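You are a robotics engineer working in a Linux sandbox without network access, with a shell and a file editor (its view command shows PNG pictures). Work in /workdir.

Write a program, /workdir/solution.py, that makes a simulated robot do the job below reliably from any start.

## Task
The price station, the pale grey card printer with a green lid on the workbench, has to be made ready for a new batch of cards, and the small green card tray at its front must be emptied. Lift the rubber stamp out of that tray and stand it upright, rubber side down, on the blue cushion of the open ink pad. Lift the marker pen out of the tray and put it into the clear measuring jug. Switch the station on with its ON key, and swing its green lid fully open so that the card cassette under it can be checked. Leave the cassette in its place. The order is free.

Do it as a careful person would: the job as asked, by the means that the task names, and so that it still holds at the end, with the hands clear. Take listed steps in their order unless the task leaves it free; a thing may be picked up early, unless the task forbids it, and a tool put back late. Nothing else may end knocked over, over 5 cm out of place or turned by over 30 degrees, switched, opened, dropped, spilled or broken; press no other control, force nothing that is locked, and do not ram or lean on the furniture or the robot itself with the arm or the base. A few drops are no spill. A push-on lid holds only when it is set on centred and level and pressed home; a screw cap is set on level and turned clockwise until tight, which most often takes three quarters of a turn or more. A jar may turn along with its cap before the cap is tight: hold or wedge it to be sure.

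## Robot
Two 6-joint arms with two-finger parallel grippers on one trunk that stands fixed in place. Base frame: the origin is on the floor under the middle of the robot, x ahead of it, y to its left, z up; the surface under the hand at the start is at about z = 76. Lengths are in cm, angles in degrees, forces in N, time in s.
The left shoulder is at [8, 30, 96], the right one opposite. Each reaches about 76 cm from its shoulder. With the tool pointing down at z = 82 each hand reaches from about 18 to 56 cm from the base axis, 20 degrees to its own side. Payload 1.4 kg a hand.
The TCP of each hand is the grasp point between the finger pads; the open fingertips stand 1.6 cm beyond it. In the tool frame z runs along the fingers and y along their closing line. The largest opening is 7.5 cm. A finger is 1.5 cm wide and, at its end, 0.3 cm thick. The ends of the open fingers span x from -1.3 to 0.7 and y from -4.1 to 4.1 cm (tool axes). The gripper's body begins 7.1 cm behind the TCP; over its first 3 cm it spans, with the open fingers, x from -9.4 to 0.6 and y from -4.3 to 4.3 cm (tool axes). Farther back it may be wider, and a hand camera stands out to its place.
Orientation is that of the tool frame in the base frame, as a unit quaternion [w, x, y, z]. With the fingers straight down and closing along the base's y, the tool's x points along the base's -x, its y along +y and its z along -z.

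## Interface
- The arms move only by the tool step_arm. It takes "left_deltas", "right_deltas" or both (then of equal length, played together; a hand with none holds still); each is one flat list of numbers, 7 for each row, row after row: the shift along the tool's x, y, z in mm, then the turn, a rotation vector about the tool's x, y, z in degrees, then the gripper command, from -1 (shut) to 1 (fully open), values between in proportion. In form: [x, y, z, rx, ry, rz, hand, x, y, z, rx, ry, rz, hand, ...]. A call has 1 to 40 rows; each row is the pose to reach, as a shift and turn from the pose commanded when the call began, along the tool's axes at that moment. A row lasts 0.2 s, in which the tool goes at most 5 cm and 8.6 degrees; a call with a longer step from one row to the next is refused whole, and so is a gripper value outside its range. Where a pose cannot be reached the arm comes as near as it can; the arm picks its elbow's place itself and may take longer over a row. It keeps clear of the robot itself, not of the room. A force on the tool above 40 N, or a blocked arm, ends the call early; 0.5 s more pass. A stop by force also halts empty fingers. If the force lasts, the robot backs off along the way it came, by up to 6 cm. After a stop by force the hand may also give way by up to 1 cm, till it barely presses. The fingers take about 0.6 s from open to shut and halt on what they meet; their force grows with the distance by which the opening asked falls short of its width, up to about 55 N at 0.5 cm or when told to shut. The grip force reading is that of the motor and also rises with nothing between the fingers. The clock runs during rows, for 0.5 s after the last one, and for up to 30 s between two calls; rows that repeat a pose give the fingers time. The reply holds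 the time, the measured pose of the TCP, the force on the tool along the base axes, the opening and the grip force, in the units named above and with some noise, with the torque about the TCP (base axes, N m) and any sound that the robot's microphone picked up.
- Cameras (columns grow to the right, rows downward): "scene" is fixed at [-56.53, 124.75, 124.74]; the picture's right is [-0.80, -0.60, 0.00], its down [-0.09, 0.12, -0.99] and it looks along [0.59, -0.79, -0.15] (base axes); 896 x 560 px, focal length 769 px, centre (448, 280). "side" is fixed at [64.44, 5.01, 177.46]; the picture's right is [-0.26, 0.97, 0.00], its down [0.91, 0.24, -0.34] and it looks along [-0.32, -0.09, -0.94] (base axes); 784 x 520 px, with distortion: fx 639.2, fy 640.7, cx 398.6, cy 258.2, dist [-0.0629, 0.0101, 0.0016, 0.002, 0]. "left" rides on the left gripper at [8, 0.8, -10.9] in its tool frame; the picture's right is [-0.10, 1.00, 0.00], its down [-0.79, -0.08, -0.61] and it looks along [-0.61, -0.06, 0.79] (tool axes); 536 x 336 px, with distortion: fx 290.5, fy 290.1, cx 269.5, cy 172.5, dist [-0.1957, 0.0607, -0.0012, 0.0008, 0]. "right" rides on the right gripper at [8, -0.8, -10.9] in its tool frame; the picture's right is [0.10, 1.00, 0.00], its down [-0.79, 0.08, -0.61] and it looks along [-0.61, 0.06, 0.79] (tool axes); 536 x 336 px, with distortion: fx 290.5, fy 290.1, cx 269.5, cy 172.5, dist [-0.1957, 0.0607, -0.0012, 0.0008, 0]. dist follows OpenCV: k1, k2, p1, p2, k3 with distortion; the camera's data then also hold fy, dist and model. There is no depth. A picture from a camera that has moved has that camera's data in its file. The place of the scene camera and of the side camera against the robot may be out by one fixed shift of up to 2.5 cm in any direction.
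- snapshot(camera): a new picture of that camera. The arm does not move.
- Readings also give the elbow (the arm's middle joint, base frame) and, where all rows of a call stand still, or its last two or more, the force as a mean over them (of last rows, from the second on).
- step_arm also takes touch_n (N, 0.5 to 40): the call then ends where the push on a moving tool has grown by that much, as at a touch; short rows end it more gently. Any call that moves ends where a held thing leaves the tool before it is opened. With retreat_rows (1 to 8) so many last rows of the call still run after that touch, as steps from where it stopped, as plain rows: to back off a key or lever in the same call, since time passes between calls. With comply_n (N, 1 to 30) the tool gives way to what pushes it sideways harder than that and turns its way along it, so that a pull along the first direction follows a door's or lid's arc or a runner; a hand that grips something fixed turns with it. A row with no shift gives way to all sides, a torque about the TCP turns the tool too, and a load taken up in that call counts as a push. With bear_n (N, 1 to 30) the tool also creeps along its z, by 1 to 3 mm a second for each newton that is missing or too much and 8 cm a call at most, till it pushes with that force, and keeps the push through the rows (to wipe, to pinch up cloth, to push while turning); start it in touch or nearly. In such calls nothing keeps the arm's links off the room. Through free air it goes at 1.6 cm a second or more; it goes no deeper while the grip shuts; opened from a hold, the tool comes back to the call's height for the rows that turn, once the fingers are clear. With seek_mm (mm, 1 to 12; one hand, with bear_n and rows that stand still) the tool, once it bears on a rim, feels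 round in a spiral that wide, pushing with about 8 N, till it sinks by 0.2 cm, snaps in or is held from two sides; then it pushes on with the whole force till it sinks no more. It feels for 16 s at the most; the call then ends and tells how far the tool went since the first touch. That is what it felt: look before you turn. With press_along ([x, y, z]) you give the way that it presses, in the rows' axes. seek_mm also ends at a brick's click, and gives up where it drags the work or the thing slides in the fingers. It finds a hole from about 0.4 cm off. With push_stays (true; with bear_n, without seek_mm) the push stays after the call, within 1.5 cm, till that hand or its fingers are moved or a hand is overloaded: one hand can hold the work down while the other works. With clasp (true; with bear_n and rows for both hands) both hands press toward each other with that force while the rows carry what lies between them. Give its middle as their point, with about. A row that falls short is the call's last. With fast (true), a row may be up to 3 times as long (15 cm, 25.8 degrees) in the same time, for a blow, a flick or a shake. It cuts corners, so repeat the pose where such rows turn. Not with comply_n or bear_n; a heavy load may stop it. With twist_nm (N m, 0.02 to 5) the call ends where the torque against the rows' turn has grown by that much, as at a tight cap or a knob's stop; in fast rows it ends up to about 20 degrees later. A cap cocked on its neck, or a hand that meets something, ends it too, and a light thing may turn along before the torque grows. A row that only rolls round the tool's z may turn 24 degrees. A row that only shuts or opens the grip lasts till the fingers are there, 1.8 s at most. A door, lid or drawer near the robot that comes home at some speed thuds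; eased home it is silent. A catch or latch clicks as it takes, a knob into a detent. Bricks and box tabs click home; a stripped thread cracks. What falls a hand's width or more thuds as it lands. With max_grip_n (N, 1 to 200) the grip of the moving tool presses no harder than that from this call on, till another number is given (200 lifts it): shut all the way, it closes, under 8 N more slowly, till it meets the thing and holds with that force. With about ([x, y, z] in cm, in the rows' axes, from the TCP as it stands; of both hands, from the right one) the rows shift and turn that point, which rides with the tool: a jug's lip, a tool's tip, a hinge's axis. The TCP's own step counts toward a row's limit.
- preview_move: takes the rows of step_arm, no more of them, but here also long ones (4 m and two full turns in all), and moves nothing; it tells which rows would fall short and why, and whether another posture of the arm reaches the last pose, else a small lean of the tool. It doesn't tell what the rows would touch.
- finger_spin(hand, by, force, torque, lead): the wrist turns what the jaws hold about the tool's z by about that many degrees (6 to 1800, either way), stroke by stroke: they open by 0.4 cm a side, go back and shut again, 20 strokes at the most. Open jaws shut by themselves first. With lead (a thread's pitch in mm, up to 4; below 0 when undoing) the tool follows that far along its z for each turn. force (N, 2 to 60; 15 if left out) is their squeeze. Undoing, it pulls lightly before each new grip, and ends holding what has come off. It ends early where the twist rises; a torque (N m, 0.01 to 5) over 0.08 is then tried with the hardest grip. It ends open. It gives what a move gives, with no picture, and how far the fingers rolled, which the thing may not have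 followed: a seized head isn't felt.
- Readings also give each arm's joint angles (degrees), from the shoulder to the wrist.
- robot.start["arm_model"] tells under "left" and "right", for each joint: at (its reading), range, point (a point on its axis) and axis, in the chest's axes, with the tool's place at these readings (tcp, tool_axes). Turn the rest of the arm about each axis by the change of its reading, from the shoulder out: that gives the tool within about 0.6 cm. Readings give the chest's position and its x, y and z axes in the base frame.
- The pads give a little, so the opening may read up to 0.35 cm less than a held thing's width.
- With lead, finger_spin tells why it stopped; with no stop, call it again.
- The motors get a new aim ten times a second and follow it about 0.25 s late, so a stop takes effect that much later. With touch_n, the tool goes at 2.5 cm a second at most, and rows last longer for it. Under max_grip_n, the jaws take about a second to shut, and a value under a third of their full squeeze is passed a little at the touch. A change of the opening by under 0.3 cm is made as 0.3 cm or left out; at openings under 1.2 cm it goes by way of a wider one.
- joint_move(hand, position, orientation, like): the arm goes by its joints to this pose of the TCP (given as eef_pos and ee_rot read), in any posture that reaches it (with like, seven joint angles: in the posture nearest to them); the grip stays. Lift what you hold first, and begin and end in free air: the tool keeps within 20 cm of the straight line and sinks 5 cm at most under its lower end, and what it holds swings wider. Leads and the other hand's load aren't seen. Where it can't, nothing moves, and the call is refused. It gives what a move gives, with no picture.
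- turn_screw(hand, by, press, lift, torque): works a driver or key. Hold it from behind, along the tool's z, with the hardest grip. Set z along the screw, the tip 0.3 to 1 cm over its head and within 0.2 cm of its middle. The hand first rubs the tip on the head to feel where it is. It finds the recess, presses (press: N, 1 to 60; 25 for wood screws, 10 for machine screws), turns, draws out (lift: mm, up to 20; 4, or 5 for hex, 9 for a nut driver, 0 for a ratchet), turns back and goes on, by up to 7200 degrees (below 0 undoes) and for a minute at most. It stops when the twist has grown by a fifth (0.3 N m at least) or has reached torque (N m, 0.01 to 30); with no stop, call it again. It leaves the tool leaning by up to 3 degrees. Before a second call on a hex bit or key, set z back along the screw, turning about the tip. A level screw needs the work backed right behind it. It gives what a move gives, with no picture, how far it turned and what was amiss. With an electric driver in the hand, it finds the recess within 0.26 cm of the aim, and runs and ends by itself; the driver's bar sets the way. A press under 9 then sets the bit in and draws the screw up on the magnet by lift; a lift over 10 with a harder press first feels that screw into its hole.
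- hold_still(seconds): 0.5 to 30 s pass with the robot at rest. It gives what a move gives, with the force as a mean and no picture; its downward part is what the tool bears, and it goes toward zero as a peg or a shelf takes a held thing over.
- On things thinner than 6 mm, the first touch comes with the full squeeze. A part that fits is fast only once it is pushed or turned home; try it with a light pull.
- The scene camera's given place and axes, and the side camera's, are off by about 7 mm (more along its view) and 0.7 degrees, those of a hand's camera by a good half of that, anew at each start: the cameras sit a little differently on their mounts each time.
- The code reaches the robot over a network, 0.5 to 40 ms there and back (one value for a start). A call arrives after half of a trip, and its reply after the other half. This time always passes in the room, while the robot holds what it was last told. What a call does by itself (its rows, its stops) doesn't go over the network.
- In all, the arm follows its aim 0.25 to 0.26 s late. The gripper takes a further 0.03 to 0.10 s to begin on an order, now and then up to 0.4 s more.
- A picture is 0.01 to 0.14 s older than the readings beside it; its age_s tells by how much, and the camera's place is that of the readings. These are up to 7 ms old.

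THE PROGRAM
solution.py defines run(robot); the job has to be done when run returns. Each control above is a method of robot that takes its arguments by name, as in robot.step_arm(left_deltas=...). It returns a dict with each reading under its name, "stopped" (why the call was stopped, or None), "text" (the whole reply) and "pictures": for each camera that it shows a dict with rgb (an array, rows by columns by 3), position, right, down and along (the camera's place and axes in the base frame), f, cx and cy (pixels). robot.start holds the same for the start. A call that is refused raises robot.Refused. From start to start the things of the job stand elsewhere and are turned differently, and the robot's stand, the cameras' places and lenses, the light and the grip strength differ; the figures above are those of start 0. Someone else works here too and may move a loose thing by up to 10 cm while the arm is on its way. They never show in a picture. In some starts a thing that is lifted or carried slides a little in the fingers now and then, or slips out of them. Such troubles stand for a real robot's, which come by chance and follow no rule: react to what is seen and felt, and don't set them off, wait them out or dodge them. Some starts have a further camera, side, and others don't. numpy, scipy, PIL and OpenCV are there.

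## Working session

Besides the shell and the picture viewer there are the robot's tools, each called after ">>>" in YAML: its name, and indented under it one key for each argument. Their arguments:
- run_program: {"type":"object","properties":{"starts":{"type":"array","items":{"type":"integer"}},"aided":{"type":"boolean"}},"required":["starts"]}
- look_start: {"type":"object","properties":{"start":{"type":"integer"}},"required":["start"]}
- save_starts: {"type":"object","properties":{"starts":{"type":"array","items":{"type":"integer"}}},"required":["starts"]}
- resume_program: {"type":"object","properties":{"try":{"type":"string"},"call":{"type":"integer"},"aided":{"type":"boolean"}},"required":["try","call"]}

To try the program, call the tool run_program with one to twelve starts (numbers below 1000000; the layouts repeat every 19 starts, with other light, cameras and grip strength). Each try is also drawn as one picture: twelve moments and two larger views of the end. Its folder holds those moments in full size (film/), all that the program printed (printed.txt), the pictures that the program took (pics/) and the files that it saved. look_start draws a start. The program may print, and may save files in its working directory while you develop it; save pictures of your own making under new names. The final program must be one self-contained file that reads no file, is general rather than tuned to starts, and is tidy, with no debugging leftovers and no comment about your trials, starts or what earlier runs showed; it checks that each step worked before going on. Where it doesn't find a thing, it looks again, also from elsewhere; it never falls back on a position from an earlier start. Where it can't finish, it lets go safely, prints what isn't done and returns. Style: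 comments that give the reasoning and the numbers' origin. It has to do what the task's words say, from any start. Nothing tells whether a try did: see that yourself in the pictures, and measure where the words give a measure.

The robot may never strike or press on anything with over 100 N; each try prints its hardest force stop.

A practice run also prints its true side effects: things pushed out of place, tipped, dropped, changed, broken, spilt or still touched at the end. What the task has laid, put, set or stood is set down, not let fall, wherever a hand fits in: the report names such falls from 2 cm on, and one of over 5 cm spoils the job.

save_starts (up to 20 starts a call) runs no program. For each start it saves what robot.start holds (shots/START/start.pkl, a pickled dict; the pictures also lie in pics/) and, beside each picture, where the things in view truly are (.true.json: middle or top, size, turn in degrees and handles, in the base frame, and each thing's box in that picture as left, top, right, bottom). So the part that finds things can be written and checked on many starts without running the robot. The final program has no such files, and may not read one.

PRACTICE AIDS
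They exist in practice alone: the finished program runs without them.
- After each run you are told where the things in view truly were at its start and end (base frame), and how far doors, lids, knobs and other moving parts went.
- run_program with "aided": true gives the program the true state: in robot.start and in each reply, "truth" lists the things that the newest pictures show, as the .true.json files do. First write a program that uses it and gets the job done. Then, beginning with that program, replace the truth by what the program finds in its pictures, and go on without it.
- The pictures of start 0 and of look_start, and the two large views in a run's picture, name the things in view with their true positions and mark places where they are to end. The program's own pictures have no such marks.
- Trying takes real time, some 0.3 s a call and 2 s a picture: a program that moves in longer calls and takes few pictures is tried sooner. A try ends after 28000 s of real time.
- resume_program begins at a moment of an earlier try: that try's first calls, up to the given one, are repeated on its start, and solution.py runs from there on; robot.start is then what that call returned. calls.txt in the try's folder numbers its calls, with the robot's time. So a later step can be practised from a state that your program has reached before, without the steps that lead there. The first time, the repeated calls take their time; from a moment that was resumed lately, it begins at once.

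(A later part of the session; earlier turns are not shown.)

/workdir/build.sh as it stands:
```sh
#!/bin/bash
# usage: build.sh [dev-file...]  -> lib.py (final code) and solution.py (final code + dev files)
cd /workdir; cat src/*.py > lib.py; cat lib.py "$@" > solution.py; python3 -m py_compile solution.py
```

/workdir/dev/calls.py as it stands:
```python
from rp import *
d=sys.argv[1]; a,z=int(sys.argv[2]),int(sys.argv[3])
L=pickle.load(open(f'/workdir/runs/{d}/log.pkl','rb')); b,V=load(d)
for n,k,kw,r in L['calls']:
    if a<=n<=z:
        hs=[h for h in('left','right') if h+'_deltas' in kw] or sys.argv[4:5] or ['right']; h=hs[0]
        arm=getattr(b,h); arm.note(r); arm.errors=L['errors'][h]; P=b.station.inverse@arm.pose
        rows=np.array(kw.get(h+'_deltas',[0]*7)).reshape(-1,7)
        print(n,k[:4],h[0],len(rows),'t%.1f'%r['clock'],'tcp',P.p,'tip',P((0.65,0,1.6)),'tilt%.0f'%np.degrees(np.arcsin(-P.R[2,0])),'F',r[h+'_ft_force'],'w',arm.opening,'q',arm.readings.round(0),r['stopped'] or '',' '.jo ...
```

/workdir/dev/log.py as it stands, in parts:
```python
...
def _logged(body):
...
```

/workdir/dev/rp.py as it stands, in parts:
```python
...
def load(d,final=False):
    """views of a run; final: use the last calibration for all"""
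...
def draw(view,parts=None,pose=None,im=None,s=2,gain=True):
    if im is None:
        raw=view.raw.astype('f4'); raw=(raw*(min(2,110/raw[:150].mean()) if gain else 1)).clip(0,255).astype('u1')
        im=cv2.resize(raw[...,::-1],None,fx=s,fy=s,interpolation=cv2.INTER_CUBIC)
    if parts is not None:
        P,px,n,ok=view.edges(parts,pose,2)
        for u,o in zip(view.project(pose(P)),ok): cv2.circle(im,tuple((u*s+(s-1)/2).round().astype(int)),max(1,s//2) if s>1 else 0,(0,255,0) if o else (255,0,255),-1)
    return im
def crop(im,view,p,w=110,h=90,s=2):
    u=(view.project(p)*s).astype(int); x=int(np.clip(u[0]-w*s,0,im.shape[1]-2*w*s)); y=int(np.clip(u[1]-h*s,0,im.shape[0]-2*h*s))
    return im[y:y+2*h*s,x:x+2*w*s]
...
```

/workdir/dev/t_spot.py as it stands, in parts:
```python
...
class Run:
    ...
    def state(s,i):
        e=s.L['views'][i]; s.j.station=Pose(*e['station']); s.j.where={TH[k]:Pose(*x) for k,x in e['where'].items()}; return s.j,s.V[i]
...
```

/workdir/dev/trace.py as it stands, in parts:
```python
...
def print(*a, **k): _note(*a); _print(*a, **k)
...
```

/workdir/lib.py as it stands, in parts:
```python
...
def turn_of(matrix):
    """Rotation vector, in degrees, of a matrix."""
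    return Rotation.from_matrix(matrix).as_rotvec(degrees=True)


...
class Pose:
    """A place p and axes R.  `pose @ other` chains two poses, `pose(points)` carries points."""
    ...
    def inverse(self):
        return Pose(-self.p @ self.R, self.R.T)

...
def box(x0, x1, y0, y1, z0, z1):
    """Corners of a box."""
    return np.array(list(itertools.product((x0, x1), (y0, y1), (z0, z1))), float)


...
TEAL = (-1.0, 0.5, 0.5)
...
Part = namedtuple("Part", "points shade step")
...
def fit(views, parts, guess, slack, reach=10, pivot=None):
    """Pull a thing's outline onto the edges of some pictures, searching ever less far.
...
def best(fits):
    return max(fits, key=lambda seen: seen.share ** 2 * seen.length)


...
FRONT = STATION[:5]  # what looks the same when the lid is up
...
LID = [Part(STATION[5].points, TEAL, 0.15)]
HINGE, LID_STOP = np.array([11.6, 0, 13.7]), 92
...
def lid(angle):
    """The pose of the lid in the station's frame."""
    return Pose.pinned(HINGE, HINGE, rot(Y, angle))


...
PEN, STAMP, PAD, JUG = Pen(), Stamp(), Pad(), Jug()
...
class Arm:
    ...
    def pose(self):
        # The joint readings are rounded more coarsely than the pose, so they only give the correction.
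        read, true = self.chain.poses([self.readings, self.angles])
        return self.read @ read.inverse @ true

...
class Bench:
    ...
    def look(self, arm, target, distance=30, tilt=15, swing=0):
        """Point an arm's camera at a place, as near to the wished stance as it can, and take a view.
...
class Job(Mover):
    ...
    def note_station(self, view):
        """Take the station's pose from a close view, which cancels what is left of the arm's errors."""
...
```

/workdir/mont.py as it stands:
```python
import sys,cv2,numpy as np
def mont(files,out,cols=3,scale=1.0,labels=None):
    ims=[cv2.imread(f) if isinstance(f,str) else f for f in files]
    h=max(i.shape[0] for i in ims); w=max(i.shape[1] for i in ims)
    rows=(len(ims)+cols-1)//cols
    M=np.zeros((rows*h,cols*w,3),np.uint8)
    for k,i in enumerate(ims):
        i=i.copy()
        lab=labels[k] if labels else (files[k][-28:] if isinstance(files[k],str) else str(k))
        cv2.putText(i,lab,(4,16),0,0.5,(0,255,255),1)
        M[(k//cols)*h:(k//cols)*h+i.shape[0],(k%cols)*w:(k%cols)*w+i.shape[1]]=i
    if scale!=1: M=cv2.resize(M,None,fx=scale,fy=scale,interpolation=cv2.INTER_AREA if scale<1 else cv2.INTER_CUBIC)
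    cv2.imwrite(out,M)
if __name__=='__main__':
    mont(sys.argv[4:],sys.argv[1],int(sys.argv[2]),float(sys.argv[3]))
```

```bash
cd /workdir/dev && python3 calls.py 014_start8 246 293; cat t_v.py; python3 t_v.py 014_start5:36,37,38,39,41,43
```

```text
247 step r 2 t501.1 tcp [-8.13 -3.91 26.02] tip [-7.77 -3.81 24.33] tilt35 F [5.3, 1.3, 3.3] w 0.0 q [17. 28. 65. 52. 91. -0.]  
248 step r 20 t505.7 tcp [-4.02 -0.43 16.73] tip [-2.5  -1.05 16.2 ] tilt1 F [0.3, 0.4, 1.9] w 0.0 q [ 32.  33. 114. -36. 119. -79.]  
249 hold r 1 t506.7 tcp [-4.02 -0.43 16.72] tip [-2.5  -1.05 16.19] tilt1 F [-0.5, 0.0, 1.7] w 0.0 q [ 32.  33. 114. -35. 119. -79.]  
251 step r 5 t508.3 tcp [-3.03 -0.03 13.52] tip [-1.53 -0.68 12.97] tilt-0 F [-3.3, -3.0, 1.9] w 0.0 q [ 32.  40. 110. -37. 120. -79.]  
252 step r 2 t509.2 tcp [-2.66  0.08 13.78] tip [-1.16 -0.58 13.24] tilt0 F [-4.3, -3.6, 2.1] w 0.0 q [ 32.  40. 109. -36. 121. -79.]  
253 step r 4 t510.5 tcp [-2.55  0.09 13.46] tip [-1.04 -0.57 12.93] tilt0 F [-2.7, -1.9, 3.2] w 0.0 q [ 32.  41. 109. -38. 121. -79.]  
254 step r 6 t512.2 tcp [-0.56  0.53 13.44] tip [ 0.95 -0.12 12.92] tilt0 F [-4.2, -1.2, 2.7] w 0.0 q [ 31.  44. 104. -37. 120. -79.]  
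255 step r 2 t513.2 tcp [-0.06  0.6  14.26] tip [ 1.46 -0.06 13.75] tilt0 F [-2.9, 0.0, 1.4] w 1.48 q [ 31.  44. 102. -36. 120. -80.]  
256 step r 2 t514.1 tcp [ 0.32  0.59 14.93] tip [ 1.85 -0.06 14.45] tilt0 F [-2.9, 0.5, 1.3] w 2.96 q [ 31.  44. 102. -35. 120. -80.]  
257 step r 2 t515.0 tcp [ 0.69  0.56 15.65] tip [ 2.21 -0.09 15.17] tilt0 F [-2.7, 0.9, 0.5] w 4.45 q [ 30.  43. 100. -34. 119. -80.]  
258 step r 2 t517.7 tcp [ 0.45  0.23 14.65] tip [ 1.95 -0.43 14.1 ] tilt-0 F [-1.0, -0.5, 1.3] w 0.0 q [ 30.  43. 100. -31. 119. -79.]  
259 step r 4 t519.0 tcp [ 2.16 -0.17 16.33] tip [ 3.66 -0.83 15.78] tilt0 F [-4.6, -1.4, 1.0] w 0.0 q [ 29.  43.  95. -26. 118. -80.]  
260 step r 11 t521.7 tcp [ 8.68  0.24 21.36] tip [10.19 -0.42 20.82] tilt-0 F [-6.6, -3.3, -0.1] w 0.0 q [ 26.  50.  69.  -8. 115. -81.]  
261 step r 2 t522.6 tcp [ 8.92  0.24 20.83] tip [10.41 -0.42 20.26] tilt-1 F [-10.3, -3.4, 0.5] w 0.0 q [ 26.  52.  67.  -6. 114. -81.]  
262 step r 2 t523.6 tcp [ 8.92  0.24 20.31] tip [10.4  -0.42 19.71] tilt-1 F [-11.2, -3.3, 0.2] w 0.0 q [ 26.  52.  66.  -4. 114. -81.]  
263 step r 2 t524.5 tcp [ 8.95  0.26 19.93] tip [10.41 -0.41 19.32] tilt-2 F [-12.7, -3.9, 0.6] w 0.0 q [ 26.  53.  66.  -3. 114. -81.]  
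264 step r 2 t525.4 tcp [ 8.98  0.23 19.29] tip [10.44 -0.45 18.66] tilt-2 F [-14.7, -3.6, -0.6] w 0.0 q [ 26.  54.  64.  -2. 115. -81.]  
265 step r 2 t526.3 tcp [ 9.01  0.56 19.34] tip [10.46 -0.12 18.71] tilt-2 F [-15.0, -2.8, -0.5] w 0.0 q [ 26.  54.  63.  -1. 115. -81.]  
266 step r 11 t529.0 tcp [ 1.71  0.15 19.32] tip [ 3.2  -0.51 18.76] tilt-1 F [4.6, 2.4, 0.2] w 0.0 q [ 29.  39.  94. -19. 118. -80.]  
267 step r 17 t533.1 tcp [-8.84 -3.86 26.08] tip [-8.45 -3.74 24.4 ] tilt36 F [0.4, 0.6, -1.3] w 0.0 q [18. 25. 69. 50. 90. -1.]  
268 hold r 1 t534.1 tcp [-8.83 -3.87 26.09] tip [-8.44 -3.75 24.41] tilt36 F [0.5, 0.0, -1.8] w 0.0 q [18. 25. 69. 50. 90. -1.]  
270 step r 2 t535.3 tcp [-8.83 -3.87 26.1 ] tip [-8.44 -3.75 24.42] tilt36 F [0.4, 0.0, -2.4] w 0.0 q [18. 25. 69. 50. 90. -1.]  
271 step r 20 t539.9 tcp [-3.68 -0.18 17.18] tip [-2.17 -0.81 16.64] tilt1 F [1.1, 0.6, 2.1] w 0.0 q [ 32.  33. 112. -33. 120. -78.]  
272 hold r 1 t540.9 tcp [-3.68 -0.18 17.16] tip [-2.17 -0.81 16.62] tilt1 F [1.0, -0.1, 1.6] w 0.0 q [ 32.  33. 112. -33. 120. -78.]  
274 step r 5 t542.6 tcp [-2.34  0.46 13.51] tip [-0.83 -0.18 12.98] tilt-1 F [-0.1, 1.0, 1.0] w 0.0 q [ 32.  41. 108. -37. 120. -80.]  
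275 step r 2 t543.5 tcp [-2.08  0.44 13.49] tip [-0.57 -0.19 12.94] tilt-0 F [-3.7, -1.2, 1.9] w 0.0 q [ 32.  41. 108. -36. 119. -79.]  
276 step r 4 t544.8 tcp [-1.82  0.52 13.41] tip [-0.29 -0.1  12.9 ] tilt1 F [-4.1, -1.0, 3.3] w 0.0 q [ 32.  42. 108. -39. 119. -79.]  
277 step r 6 t546.5 tcp [ 0.28  0.76 13.41] tip [ 1.82  0.14 12.9 ] tilt1 F [-5.4, -2.3, 3.6] w 0.0 q [ 30.  45. 102. -37. 118. -80.]  
278 step r 2 t547.5 tcp [ 0.67  0.85 14.21] tip [ 2.2   0.22 13.72] tilt1 F [-4.9, -0.4, 3.6] w 1.48 q [ 30.  45. 101. -37. 118. -80.]  
279 step r 2 t548.4 tcp [ 0.9   0.82 14.9 ] tip [ 2.43  0.18 14.42] tilt0 F [-5.1, -0.1, 1.0] w 2.96 q [ 30.  44. 100. -35. 119. -80.]  
280 step r 2 t549.3 tcp [ 1.12  0.82 15.62] tip [ 2.66  0.19 15.14] tilt0 F [-5.8, -1.1, 3.0] w 4.45 q [ 30.  44.  99. -34. 119. -81.]  
281 step r 2 t552.2 tcp [ 0.68  0.57 14.24] tip [ 2.18 -0.08 13.69] tilt-1 F [-4.7, 1.1, 2.6] w 0.0 q [ 30.  44.  99. -30. 119. -80.]  
282 step r 4 t553.6 tcp [ 3.25  0.01 16.31] tip [ 4.77 -0.62 15.77] tilt0 F [-4.5, -2.3, 1.7] w 0.0 q [ 28.  45.  93. -26. 116. -80.]  
283 step r 2 t554.6 tcp [ 3.04  0.3  15.94] tip [ 4.56 -0.32 15.39] tilt0 F [-6.9, -5.6, 1.9] w 0.0 q [ 28.  45.  93. -26. 116. -80.]  
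284 step r 11 t557.3 tcp [ 9.23  0.81 20.95] tip [10.74  0.18 20.41] tilt0 F [-7.4, -3.0, -1.4] w 0.0 q [ 26.  52.  67.  -8. 114. -82.]  
285 step r 3 t558.4 tcp [ 9.34  0.8  19.86] tip [10.84  0.16 19.27] tilt-1 F [-11.4, -3.3, 0.0] w 0.0 q [ 26.  54.  65.  -5. 114. -82.]  
286 step r 2 t559.3 tcp [ 9.33  0.86 19.15] tip [10.8   0.21 18.53] tilt-2 F [-20.6, -7.3, -0.5] w 0.0 q [ 26.  55.  63.  -2. 114. -82.]  
287 step r 2 t560.2 tcp [ 9.7   1.06 19.21] tip [11.17  0.41 18.58] tilt-2 F [-15.5, -3.8, 0.0] w 0.0 q [ 26.  56.  60.  -0. 114. -82.]  
288 step r 2 t561.2 tcp [ 9.75  1.08 18.96] tip [11.21  0.43 18.32] tilt-2 F [-7.9, -0.7, -0.4] w 0.0 q [ 26.  57.  59.   0. 114. -82.]  
289 step r 2 t562.1 tcp [ 9.84  1.15 18.79] tip [11.31  0.49 18.15] tilt-2 F [-17.2, -5.5, 0.9] w 0.0 q [ 26.  57.  59.   1. 114. -82.]  
290 step r 10 t564.6 tcp [ 2.51  0.64 18.84] tip [ 4.01 -0.01 18.26] tilt-1 F [4.5, 2.5, -0.9] w 0.0 q [ 29.  41.  91. -18. 117. -80.]  
291 step r 17 t568.6 tcp [-8.13 -3.44 25.95] tip [-7.75 -3.31 24.27] tilt36 F [-3.9, -2.0, -3.5] w 0.0 q [18. 27. 66. 50. 90. -1.]  
292 hold r 1 t569.6 tcp [-8.13 -3.46 25.97] tip [-7.75 -3.33 24.29] tilt36 F [0.7, 0.2, -0.4] w 0.0 q [18. 27. 66. 50. 90. -1.]  
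from rp import *
ims=[];lab=[]
for a in sys.argv[1:]:
    d,ids=a.split(':'); b,V=load(d)
    for i in ids.split(','): ims.append(draw(V[int(i)],s=1)); lab.append(f'{d[4:]} {i} {V[int(i)].hand} c{V[int(i)].call}')
mont(ims,'/workdir/v/a.png',3 if len(ims)<=12 else 4,1 if len(ims)<=12 else .75,labels=lab)
```

View /workdir/v/a.png

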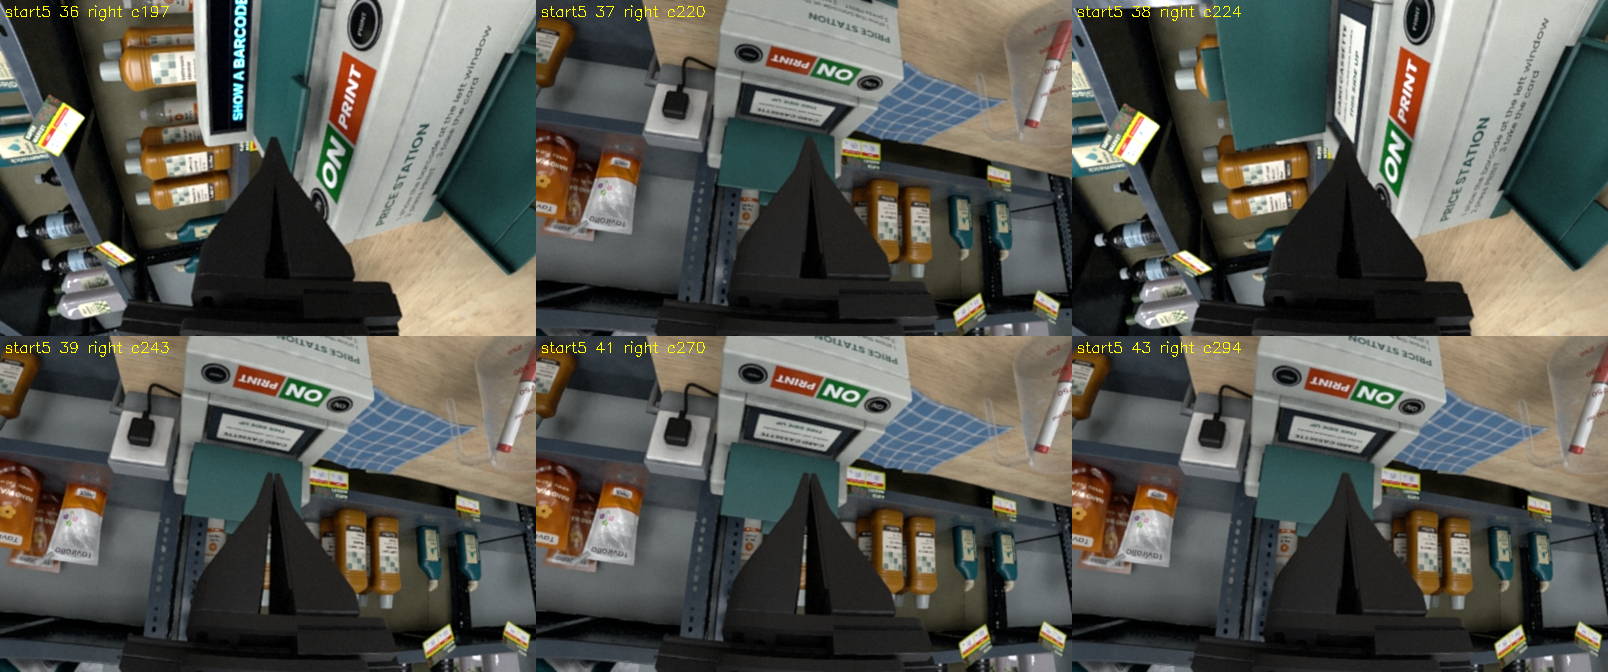

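```bash
cd /workdir/dev && cat rp.py; cat > t_lid.py <<'E'
from t_spot import *
for a in sys.argv[1:]:
    d,ids=a.split(':'); R=Run(d)
    for i in map(int,ids.split(',')):
        j,v=R.state(i); j.lid_angle=92; j.note_station(v); hinge=j.station@Pose(HINGE)
        F=[fit([v],LID,j.station@lid(an),(0.2,0.2,0.2,0.3,6,0.3),pivot=hinge) for an in range(0,97,8)]
        s=best(F); print(d,i,'%.2f/%.0f'%(s.share,s.length),turn_of(j.station.R.T@s.pose.R)[1].round(1), j.station.p.round(2))
E
python3 t_lid.py 014_start5:37,39,41,43 014_start8:45,47; for s in 7 9 10 11; do grep -B1 "lid " ../runs/014_start$s/trace.txt; done
```

```text
import sys; sys.path.insert(0,'/workdir')
from lib import *
import lib,pickle,glob,time
from mont import mont
np.set_printoptions(precision=2,suppress=True,linewidth=170)
class Fake: pass
def load(d,final=False):
    """views of a run; final: use the last calibration for all"""
    L=pickle.load(open(f'/workdir/runs/{d}/log.pkl','rb')); r=Fake(); r.start=L['start']; b=Bench(r); V=[]
    b.station=Pose(*L['station']) if L['station'] else None
    for e in L['views']:
        a=b.left if e['hand']=='left' else b.right
        a.note(e['reply']); a.errors=L['errors'][e['hand']] if final else e['errors']; a.mount_error=e['mount']; a.bench=e['bench']
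        rgb=cv2.imdecode(e['png'],1); v=a.view_of({**e['picture'],'rgb':rgb}); v.raw=rgb; v.hand=e['hand']; v.tool=a.pose; v.truth=e['truth']; v.call=e['call']; v.opening=a.opening; v.reply=e['reply']; V.append(v)
    return b,V
def truth_pose(b,T,name):
    K=np.r_[np.array(T['price station lid']['centre'][:2])-[6.8,0],76]; M=b.station@Pose(-K)
    if name=='pad': t=T['pad']; return M@Pose.level(*t['top'],t['yaw'])
    if name=='jug': t=T['measuring jug']; return M@Pose(np.r_[t['centre'][:2],76]-1.35*rot(Z,t['yaw'])@X,rot(Z,t['yaw']))
    if name=='pen': t=T['marker pen']; return M@Pose.level(*t['centre'],t['yaw'])
    if name=='stamp': t=T['rubber stamp']; return M@Pose.level(*t['centre'][:2],t['foot_top_z'][0],t['yaw'])
def draw(view,parts=None,pose=None,im=None,s=2,gain=True):
    if im is None:
        raw=view.raw.astype('f4'); raw=(raw*(min(2,110/raw[:150].mean()) if gain else 1)).clip(0,255).astype('u1')
        im=cv2.resize(raw[...,::-1],None,fx=s,fy=s,interpolation=cv2.INTER_CUBIC)
    if parts is not None:
        P,px,n,ok=view.edges(parts,pose,2)
        for u,o in zip(view.project(pose(P)),ok): cv2.circle(im,tuple((u*s+(s-1)/2).round().astype(int)),max(1,s//2) if s>1 else 0,(0,255,0) if o else (255,0,255),-1)
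    return im
def crop(im,view,p,w=110,h=90,s=2):
    u=(view.project(p)*s).astype(int); x=int(np.clip(u[0]-w*s,0,im.shape[1]-2*w*s)); y=int(np.clip(u[1]-h*s,0,im.shape[0]-2*h*s))
    return im[y:y+2*h*s,x:x+2*w*s]
if __name__=='__main__':
    b,V=load(sys.argv[1]); ids=list(map(int,sys.argv[2:])) or range(len(V))
    mont([draw(V[i],s=1) for i in ids],'/workdir/v/a.png',3 if len(ids)<=12 else 4,1 if len(ids)<=12 else .75,labels=[f'{i} {V[i].hand} c{V[i].call}' for i in ids])
014_start5 37 0.90/31 81.4 [ 62.87 -15.94  76.19]
014_start5 39 0.80/29 86.6 [ 62.93 -15.94  76.23]
014_start5 41 0.81/29 86.4 [ 62.93 -15.95  76.24]
014_start5 43 0.81/29 87.1 [ 62.94 -15.94  76.27]
014_start8 45 0.79/28 86.1 [ 60.55 -12.14  75.89]
014_start8 47 0.80/28 87.4 [ 61.43 -11.97  75.84]
173 station v31 54.3 -12.1 76.3 0.1
173 lid False
--
196 station v33 54.4 -12.1 76.1 0.2
196 lid True
--
203 arrived rubber stamp True 0.3 1.1 -0.4
Done: the pen is in the jug, the stamp is on the ink pad, the station is on and its lid is open.
175 station v33 55.7 -17.1 76.2 0.6
175 lid False
--
201 station v35 55.8 -17.0 76.0 0.6
201 lid True
--
211 arrived rubber stamp True -0.8 1.0 0.0
Done: the pen is in the jug, the stamp is on the ink pad, the station is on and its lid is open.
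181 station v31 55.7 -16.6 76.3 0.6
181 lid False
--
204 station v33 55.7 -16.6 76.1 0.8
204 lid True
--
214 arrived rubber stamp True 0.5 -0.2 -0.4
Done: the pen is in the jug, the stamp is on the ink pad, the station is on and its lid is open.
181 station v33 50.6 -16.4 76.4 0.6
181 lid False
--
206 station v35 50.8 -16.4 76.2 0.6
206 lid True
--
216 arrived rubber stamp True 0.0 1.1 -0.7
Done: the pen is in the jug, the stamp is on the ink pad, the station is on and its lid is open.
```

```bash
cd /workdir/dev && cat > t_lid2.py <<'E'
from t_spot import *
import os
items=[]
for d in sorted(os.listdir('/workdir/runs')):
    if d[:3] not in('013','014') or not os.path.exists(f'/workdir/runs/{d}/trace.txt'): continue
    T=open(f'/workdir/runs/{d}/trace.txt').read()
    m=re.findall(r'station v(\d+).*\n\d+ lid True',T)
    if m: items.append((d,int(m[-1])))
ims=[];lab=[];data=[]
for d,i in items:
    R=Run(d); j,v=R.state(i); j.lid_angle=92; j.note_station(v); hinge=j.station@Pose(HINGE)
    F=[fit([v],LID,j.station@lid(an),(0.2,0.2,0.2,0.3,6,0.3),pivot=hinge) for an in range(0,97,8)]
    s=best(F); a=turn_of(j.station.R.T@s.pose.R)[1]; print(d,i,'%.2f/%.0f'%(s.share,s.length),a.round(1), j.station.p.round(2), j.station.inverse(v.camera.p), j.station.inverse(s.pose(HINGE))-HINGE)
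    im=draw(v,LID,j.station@lid(92),s=3); im=draw(v,FRONT,j.station,im=im,s=3); ims.append(crop(im,v,j.station((7,0,15)),110,95,s=3)); lab.append(d)
mont(ims[-6:],'/workdir/v/a.png',3,.8,labels=lab[-6:])
E
python3 t_lid2.py
```

```text
013_start3 33 0.75/27 87.8 [ 54.81 -12.13  76.05] [-16.52  -8.12  34.66] [-0.13 -0.13 -0.18]
013_start4 34 0.76/26 95.3 [55.32 -7.86 75.75] [-16.42  -9.58  34.85] [-0.23 -0.02 -0.08]
013_start5 43 0.79/29 87.6 [ 61.18 -16.25  76.16] [-20.18  -5.75  30.38] [-0.07 -0.09 -0.17]
013_start6 31 0.80/28 94.6 [ 55.69 -17.71  75.76] [-17.22  -6.36  35.41] [-0.34 -0.04  0.  ]
013_start7 82 0.78/27 95.0 [ 54.39 -12.01  76.1 ] [-16.23  -7.38  34.59] [-0.35 -0.1  -0.  ]
013_start8 71 0.81/28 89.0 [ 60.68 -12.02  75.89] [-19.58  -7.77  30.01] [-0.14 -0.12 -0.14]
014_start10 33 0.84/30 93.9 [ 55.73 -16.63  76.09] [-17.43  -5.78  35.17] [-0.28 -0.11 -0.01]
014_start11 35 0.82/30 93.3 [ 50.76 -16.38  76.2 ] [-17.18  -6.21  34.61] [-0.31 -0.08 -0.04]
014_start5 43 0.81/29 87.1 [ 62.94 -15.94  76.27] [-20.3   -6.2   30.31] [-0.08 -0.11 -0.17]
014_start7 33 0.79/28 89.9 [ 54.38 -12.06  76.08] [-16.19  -7.78  34.78] [-0.15 -0.13 -0.15]
014_start8 47 0.80/28 87.4 [ 61.43 -11.97  75.84] [-19.78  -7.72  29.98] [-0.11 -0.17 -0.13]
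014_start9 35 0.82/29 90.1 [ 55.77 -17.04  76.04] [-17.15  -5.25  34.95] [-0.1  -0.08 -0.16]
```

View /workdir/v/a.png

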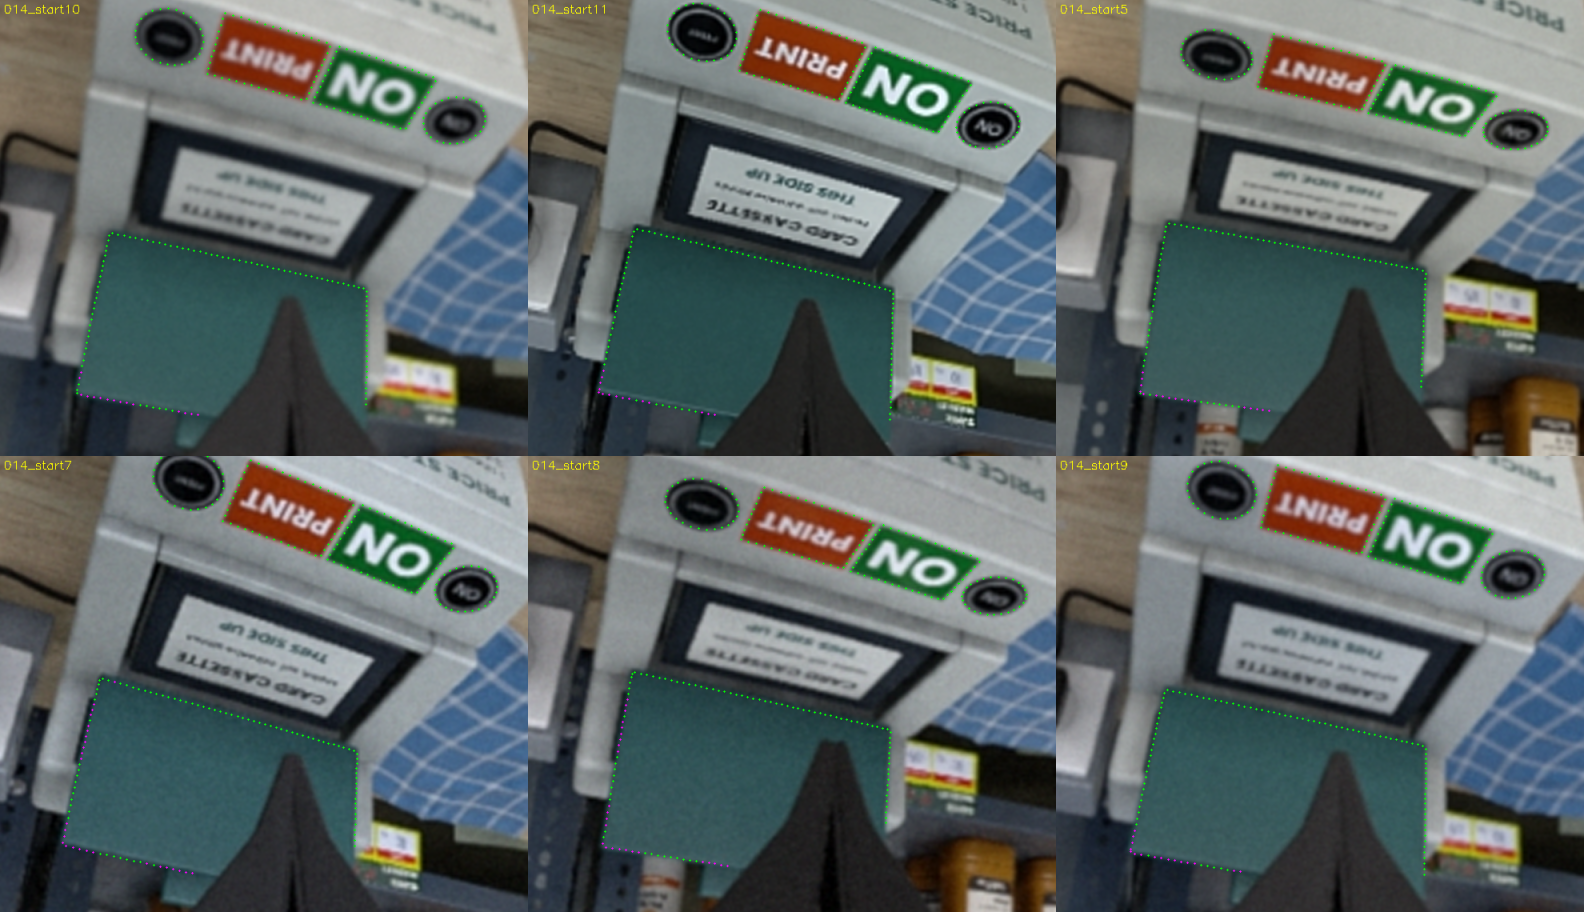

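```bash
cd /workdir/dev && cat > t_lid3.py <<'E'
from t_spot import *
import os
items=[]
for d in sorted(os.listdir('/workdir/runs')):
    if d[:3] not in('013','014') or not os.path.exists(f'/workdir/runs/{d}/trace.txt'): continue
    T=open(f'/workdir/runs/{d}/trace.txt').read()
    m=re.findall(r'station v(\d+).*\n\d+ lid True',T)
    if m: items.append((d,int(m[-1])))
items+=[('014_start5',37),('014_start5',39),('014_start8',45)]
S=[]
for d,i in items:
    R=Run(d); j,v=R.state(i); j.lid_angle=92; j.note_station(v); S.append((j.station,v))
for shade,step in((TEAL,.15),((-.7,1,-.3),.1),((-.5,1,-.5),.08)):
  for x0,x1,z0 in((2.88,11.5,13.45),(3.0,11.5,13.45),(3.0,11.5,13.55),(3.1,11.6,13.5)):
    P=[Part(box(x0,x1,-6.9,6.9,z0,13.85),shade,step)]; out=[];sh=[]
    for st,v in S:
        s=best(fit([v],P,st@lid(an),(0.2,0.2,0.2,0.3,6,0.3),pivot=st@Pose(HINGE)) for an in range(64,97,8)); out.append(turn_of(st.R.T@s.pose.R)[1]); sh.append(s.share)
    print(shade,x0,x1,z0,np.round(out).astype(int),'%.2f %.2f'%(np.mean(sh),min(sh)))
E
python3 t_lid3.py
```

```text
(-1.0, 0.5, 0.5) 2.88 11.5 13.45 [88 95 88 95 95 89 94 93 87 90 87 90 81 87 86] 0.80 0.75
(-1.0, 0.5, 0.5) 3.0 11.5 13.45 [88 98 88 98 90 89 89 89 87 90 85 90 82 87 88] 0.80 0.76
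(-1.0, 0.5, 0.5) 3.0 11.5 13.55 [87 99 88 87 89 86 90 90 86 89 86 90 82 86 85] 0.80 0.75
(-1.0, 0.5, 0.5) 3.1 11.6 13.5 [87 99 88 98 89 89 91 88 87 89 84 90 82 86 85] 0.79 0.75
(-0.7, 1, -0.3) 2.88 11.5 13.45 [96 95 87 95 95 93 95 95 87 95 87 95 80 92 86] 0.85 0.78
(-0.7, 1, -0.3) 3.0 11.5 13.45 [99 99 87 98 98 89 89 92 85 97 89 90 82 87 88] 0.82 0.78
(-0.7, 1, -0.3) 3.0 11.5 13.55 [100  98  87  99  98  85  89  92  86  88  86  90  82  88  88] 0.82 0.78
(-0.7, 1, -0.3) 3.1 11.6 13.5 [100  98  87  98  98  89  91  91  86  89  84  90  82  86  88] 0.81 0.78
(-0.5, 1, -0.5) 2.88 11.5 13.45 [96 96 87 95 95 91 95 94 87 95 87 95 80 92 86] 0.85 0.77
(-0.5, 1, -0.5) 3.0 11.5 13.45 [99 97 87 98 98 89 90 92 87 97 85 94 82 87 88] 0.82 0.77
(-0.5, 1, -0.5) 3.0 11.5 13.55 [101  98  87  98  98  86  90  93  86  88  86  90  83  88  87] 0.82 0.78
(-0.5, 1, -0.5) 3.1 11.6 13.5 [99 98 87 98 98 89 92 92 86 98 84 90 82 86 88] 0.82 0.77
```

```bash
cd /workdir/dev && cat > mkres.py <<'E'
# usage: mkres.py RUN:CALL ... -> res_data.py, which restores the program's state at these calls
import sys,pickle,base64,zlib
S={}
for a in sys.argv[1:]:
    d,c=a.split(':'); c=int(c); L=pickle.load(open(f'/workdir/runs/{d}/log.pkl','rb'))
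    clock=[r['clock'] for n,k,kw,r in L['calls'] if n<=c][-1]
    later=[e for e in L['views'] if e['call']>=c]; e=later[0] if later else L['views'][-1]
    last={v['hand']:v for v in L['views']}
    grips={}
    for n,k,kw,r in L['calls']:
        for h in('left','right'):
            if n<=c and h+'_deltas' in kw: grips[h]=kw[h+'_deltas'][-1]
    S[clock]=dict(name=a,start={k:v for k,v in L['start'].items() if k in('arm_model','chest position','chest axes')},grips=grips,
        arms={h:(L['errors'][h].tolist(),v['mount'].tolist(),v['bench'].tolist()) for h,v in last.items()},
        station=[x.tolist() for x in e['station']],where={k:[x.tolist() for x in v] for k,v in e['where'].items()})
open('res_data.py','w').write('''
STATES = %r
def restore(robot):
    s = STATES[min(STATES, key=lambda c: abs(c - robot.start['clock']))]; print('restored', s['name'])
    robot.start = {**s['start'], **robot.start}
    job = Job(robot)
    for a in job.arms:
        a.errors, a.mount_error, a.bench = map(np.array, s['arms'][a.hand]); a.aim = a.angles; a.grip = s['grips'][a.hand]
    job.station = Pose(*s['station']); job.where = {t: Pose(*s['where'][t.name]) for t in (PEN, STAMP, PAD, JUG) if t.name in s['where']}
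    return job
''' % S)
E
cat > x_lidview.py <<'E'
def _x(robot):
    job = restore(robot); job.lid_angle = 92
    for st in [(28, 20, 45), (28, 20, -45), (28, 5, 45), (26, 30, 60), (24, 5, 0)]:
        v = job.look(job.operator, job.station((7, 0, 17)), *st)
        print(st, job.station.inverse(v.camera.p))
run = _logged(_x)
E
python3 mkres.py 014_start5:294 014_start7:196 014_start8:293 014_start11:206 && cd .. && ./build.sh dev/log.py dev/res_data.py dev/x_lidview.py; grep -n "" runs/014_start5/calls.txt | sed -n 292,298p | cut -c1-150
```

```text
292:292 513.3 s step_arm
293:293 514.3 s hold_still
294:294 514.3 s snapshot
295:295 519.5 s step_arm
296:296 524.2 s step_arm
297:297 525.2 s hold_still
298:298 525.2 s snapshot
```

>>> resume_program:
  try: "014_start5"
  call: 294

```text
start 5: the program ran to its end; ended at 530 s after 15 calls; force stops 0; side effects: none; picture: runs/015_start5/film.png
truly, at the start (base frame, cm): rubber stamp middle [54.0, -19.5, 82.3], turned 0.0 degrees; pad top [31.1, 13.1, 77.4], turned -75.0 degrees; marker pen middle [51.0, -13.8, 79.3], turned 0.0 degrees; measuring jug middle [58.3, 12.9, 83.2], turned -25.0 degrees; price station power key middle [60.2, -11.0, 88.6], slid to -0.0 (shut 0.0, open 0.2); price station lid middle [67.0, -17.0, 89.7], turned to -0.0 degrees (shut 0.0, open 92.0); ink pad middle [34.6, 14.1, 76.8], turned -75.0 degrees; sponge middle [57.0, 38.0, 77.6]; price station print key middle [60.2, -23.0, 88.6], slid to -0.0 (shut 0.0, open 0.2); returns card middle [60.0, 50.0, 76.0], turned -5.0 degrees; price station middle [64.3, -16.9, 85.2], turned -90.0 degrees; right workbench drawer middle [48.2, -8.5, 63.8], slid to 0.0 (shut 0.0, open 47.5); kitchen scale tare button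 middle [55.4, 60.5, 77.9], slid to -0.0 (shut 0.0, open 0.2); price station plug middle [82.8, -32.5, 84.8], turned -90.0 degrees; price station cord middle [80.7, -28.1, 77.5]; kitchen scale middle [64.0, 66.0, 76.9], turned -90.0 degrees
truly, at the end (base frame, cm): rubber stamp middle [30.5, 13.8, 81.3], turned 104.0 degrees; pad top [31.1, 13.1, 77.4], turned -75.0 degrees; marker pen middle [58.3, 13.7, 82.5], turned 174.0 degrees; measuring jug middle [58.3, 12.9, 83.2], turned -25.0 degrees; price station power key middle [62.2, -10.8, 88.6], slid to -0.0 (shut 0.0, open 0.2); price station lid middle [73.8, -17.0, 94.5], turned to 91.7 degrees (shut 0.0, open 92.0); price station print key middle [61.9, -22.8, 88.6], slid to -0.0 (shut 0.0, open 0.2); card cassette middle [69.8, -16.9, 87.5], turned -91.0 degrees; price station middle [66.2, -16.8, 85.2], turned -91.0 degrees; price station plug middle [82.8, -32.5, 84.8], turned -90.0 degrees; price station cord middle [81.6, -28.3, 77.4]; kitchen scale tare button middle [55.4, 60.5, 77.9], slid to -0.0 (shut 0.0, open 0.2); right workbench drawer middle [48.2, -8.5, 63.8], slid to 0.0 (shut 0.0, open 47.5); sponge middle [57.0, 38.0, 77.6]
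truly, parts that move: price station power key slides from 0 (shut) to 2 (open) mm: -0 at the start, -0 to -0 on the way, -0 at the end; price station lid turns from 0 (shut) to 92 (open) degrees: -0 at the start, -0 to 91.7 on the way, 91.7 at the end; price station print key slides from 0 (shut) to 2 (open) mm: -0 at the start, -0 to -0 on the way, -0 at the end; right workbench drawer slides from 0 (shut) to 475 (open) mm: 0 at the start, 0 to 0 on the way, 0 at the end; kitchen scale tare button slides from 0 (shut) to 2 (open) mm: -0 at the start, -0 to -0 on the way, -0 at the end
restored 014_start5:294
(28, 20, 45) [-14.6  -20.7   32.22]
(28, 20, -45) [-21.47   7.77  31.34]
(28, 5, 45) [-17.8  -13.43  33.35]
(26, 30, 60) [-12.92 -19.55  30.4 ]
(24, 5, 0) [-17.17  -6.53  32.59]
calls 15 views 5 real s 17 cpu 1
```

>>> resume_program:
  try: "014_start11"
  call: 206

```text
start 11: the program ran to its end; ended at 412 s after 15 calls; force stops 0; side effects: none; picture: runs/016_start11/film.png
truly, at the start (base frame, cm): rubber stamp middle [44.0, -19.5, 82.3], turned 0.0 degrees; pad top [29.2, 5.5, 77.4], turned 150.0 degrees; marker pen middle [41.0, -13.8, 79.3], turned 0.0 degrees; measuring jug middle [51.5, 5.2, 83.2], turned -112.0 degrees; price station power key middle [50.2, -11.0, 88.6], slid to -0.0 (shut 0.0, open 0.2); price station lid middle [57.0, -17.0, 89.7], turned to -0.0 degrees (shut 0.0, open 92.0); price station print key middle [50.2, -23.0, 88.6], slid to -0.0 (shut 0.0, open 0.2); sponge middle [47.0, 38.0, 77.6]; card cassette middle [58.0, -17.0, 87.5], turned -90.0 degrees; price station middle [54.3, -16.9, 85.2], turned -90.0 degrees; returns card middle [50.0, 50.0, 76.0], turned -5.0 degrees; ink pad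 middle [27.4, 2.4, 76.8], turned 150.0 degrees; price station plug middle [72.8, -32.5, 84.8], turned -90.0 degrees; price station cord middle [70.7, -28.1, 77.5]; kitchen scale middle [54.0, 66.0, 76.9], turned -90.0 degrees; cleaning cloth middle [73.9, 10.6, 76.1], its own corners [[61.4, 23.7, 76.1], [60.5, 0.0, 76.3], [84.8, -1.4, 76.1], [85.7, 22.3, 76.2]], 100% lying open
truly, at the end (base frame, cm): rubber stamp middle [28.3, 5.1, 81.3], turned 149.0 degrees; pad top [29.2, 5.5, 77.4], turned 150.0 degrees; marker pen middle [51.5, 7.8, 81.6], turned -119.0 degrees; measuring jug middle [51.4, 5.4, 83.2], turned -110.0 degrees; price station power key middle [50.3, -11.0, 88.6], slid to -0.0 (shut 0.0, open 0.2); price station lid middle [62.1, -17.0, 94.5], turned to 92.0 degrees (shut 0.0, open 92.0); price station print key middle [50.3, -23.0, 88.6], slid to -0.0 (shut 0.0, open 0.2); card cassette middle [58.1, -17.0, 87.5], turned -90.0 degrees; price station middle [54.4, -16.9, 85.2], turned -90.0 degrees; price station plug middle [72.8, -32.5, 84.8], turned -90.0 degrees; price station cord middle [70.7, -28.1, 77.4]; sponge middle [47.0, 38.0, 77.6]; returns card middle [50.0, 50.0, 76.0], turned -5.0 degrees; ink pad middle [27.4, 2.4, 76.8], turned 150.0 degrees; kitchen scale middle [54.0, 66.0, 76.9], turned -90.0 degrees
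truly, parts that move: price station power key slides from 0 (shut) to 2 (open) mm: -0 at the start, -0 to -0 on the way, -0 at the end; price station lid turns from 0 (shut) to 92 (open) degrees: -0 at the start, -0 to 92 on the way, 92 at the end; price station print key slides from 0 (shut) to 2 (open) mm: -0 at the start, -0 to -0 on the way, -0 at the end
restored 014_start11:206
(28, 20, 45) [ -9.18 -16.01  33.24]
(28, 20, -45) [-14.89   5.59  33.33]
(28, 5, 45) [-11.46 -10.41  35.24]
(26, 30, 60) [ -4.52 -20.19  28.13]
(24, 5, 0) [-10.55  -5.24  32.55]
calls 15 views 5 real s 18 cpu 2
```

>>> resume_program:
  try: "014_start8"
  call: 293

```text
start 8: the program ran to its end; ended at 586 s after 15 calls; force stops 0; side effects: none; picture: runs/017_start8/film.png
truly, at the start (base frame, cm): rubber stamp middle [54.0, -14.5, 82.3], turned 0.0 degrees; pad top [32.3, 19.6, 77.4], turned -136.0 degrees; marker pen middle [51.0, -8.8, 79.3], turned 0.0 degrees; measuring jug middle [64.0, 23.5, 83.2], turned 87.0 degrees; price station power key middle [60.2, -6.0, 88.6], slid to -0.0 (shut 0.0, open 0.2); price station lid middle [67.0, -12.0, 89.7], turned to -0.0 degrees (shut 0.0, open 92.0); ink pad middle [34.8, 17.0, 76.8], turned -136.0 degrees; price station print key middle [60.2, -18.0, 88.6], slid to -0.0 (shut 0.0, open 0.2); sponge middle [57.0, 43.0, 77.6]; returns card middle [60.0, 55.0, 76.0], turned -5.0 degrees; price station middle [64.3, -11.9, 85.2], turned -90.0 degrees; kitchen scale tare button middle [55.4, 65.5, 77.9], slid to -0.0 (shut 0.0, open 0.2); price station plug middle [82.8, -27.5, 84.8], turned -90.0 degrees; price station cord middle [80.7, -23.1, 77.5]
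truly, at the end (base frame, cm): rubber stamp middle [32.3, 19.8, 81.3], turned 44.0 degrees; pad top [32.3, 19.6, 77.4], turned -136.0 degrees; marker pen middle [64.2, 22.1, 81.9], turned -7.0 degrees; measuring jug middle [64.0, 23.5, 83.2], turned 87.0 degrees; price station power key middle [61.3, -5.8, 88.6], slid to -0.0 (shut 0.0, open 0.2); price station lid middle [72.9, -12.0, 94.5], turned to 92.0 degrees (shut 0.0, open 92.0); price station print key middle [61.1, -17.8, 88.6], slid to -0.0 (shut 0.0, open 0.2); card cassette middle [68.9, -11.9, 87.5], turned -91.0 degrees; price station middle [65.3, -11.8, 85.2], turned -91.0 degrees; price station plug middle [82.8, -27.5, 84.8], turned -90.0 degrees; price station cord middle [81.1, -23.2, 77.4]; kitchen scale tare button middle [55.4, 65.5, 77.9], slid to -0.0 (shut 0.0, open 0.2); sponge middle [57.0, 43.0, 77.6]
truly, parts that move: price station power key slides from 0 (shut) to 2 (open) mm: -0 at the start, -0 to -0 on the way, -0 at the end; price station lid turns from 0 (shut) to 92 (open) degrees: -0 at the start, -0 to 92 on the way, 92 at the end; price station print key slides from 0 (shut) to 2 (open) mm: -0 at the start, -0 to -0 on the way, -0 at the end; kitchen scale tare button slides from 0 (shut) to 2 (open) mm: -0 at the start, -0 to -0 on the way, -0 at the end
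restored 014_start8:293
(28, 20, 45) [ -9.9  -18.25  29.77]
(28, 20, -45) [-17.14   5.09  29.24]
(28, 5, 45) [-12.84 -12.42  31.06]
(26, 30, 60) [-11.44 -20.26  30.02]
(24, 5, 0) [-16.39  -7.49  31.65]
calls 15 views 5 real s 17 cpu 2
```

```bash
cd /workdir/dev && ls ../runs | tail -4 && cat > t_lid4.py <<'E'
from t_spot import *
S=[];ims=[];lab=[]
for d in ('015_start5','016_start11','017_start8'):
    R=Run(d)
    for i in range(5):
        j,v=R.state(i); j.lid_angle=92
        try: j.note_station(v)
        except Mishap: print(d,i,'station lost')
        S.append((j.station,v))
        if i in(0,3):
            im=draw(v,LID,j.station@lid(92),s=3); im=draw(v,FRONT,j.station,im=im,s=3); ims.append(crop(im,v,j.station((7,0,15)),130,95,s=3)); lab.append(f'{d} {i}')
mont(ims,'/workdir/v/a.png',3,.65,labels=lab)
for shade,step in((TEAL,.15),((-.7,1,-.3),.1)):
  for x0,x1,z0 in((2.88,11.5,13.45),(3.0,11.5,13.45)):
    P=[Part(box(x0,x1,-6.9,6.9,z0,13.85),shade,step)]; out=[];sh=[]
    for st,v in S:
        s=best(fit([v],P,st@lid(an),(0.2,0.2,0.2,0.3,6,0.3),pivot=st@Pose(HINGE)) for an in range(64,97,8)); out.append(turn_of(st.R.T@s.pose.R)[1]); sh.append(s.share)
    print(shade,x0,x1,z0); print(np.round(out,1).reshape(3,5)); print(np.round(sh,2).reshape(3,5))
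E
python3 t_lid4.py
```

```text
014_start9
015_start5
016_start11
017_start8
(-1.0, 0.5, 0.5) 2.88 11.5 13.45
[[96.1 93.2 95.  99.4 89.1]
 [91.3 94.4 93.5 93.1 94.2]
 [96.3 93.1 95.9 90.4 88.6]]
[[0.74 0.82 0.8  0.69 0.75]
 [0.72 0.96 0.86 0.76 0.9 ]
 [0.7  0.94 0.75 0.61 0.77]]
(-1.0, 0.5, 0.5) 3.0 11.5 13.45
[[97.6 89.8 98.3 91.3 88.6]
 [92.5 95.5 95.1 94.1 95.8]
 [99.7 89.2 90.  90.7 88.5]]
[[0.72 0.74 0.75 0.6  0.74]
 [0.73 0.95 0.87 0.69 0.83]
 [0.64 0.77 0.69 0.6  0.77]]
(-0.7, 1, -0.3) 2.88 11.5 13.45
[[95.8 95.4 95.8 99.7 89.8]
 [94.9 93.6 93.8 92.8 94.1]
 [97.  93.  97.1 89.1 88.7]]
[[0.73 0.88 0.79 0.7  0.74]
 [0.82 0.95 0.86 0.87 0.97]
 [0.73 0.94 0.77 0.63 0.77]]
(-0.7, 1, -0.3) 3.0 11.5 13.45
[[98.1 87.6 97.  89.6 89.1]
 [92.4 95.7 94.9 92.7 96. ]
 [99.7 88.7 89.6 89.  88.9]]
[[0.69 0.74 0.73 0.61 0.75]
 [0.79 0.94 0.87 0.76 0.92]
 [0.66 0.78 0.68 0.64 0.72]]
```

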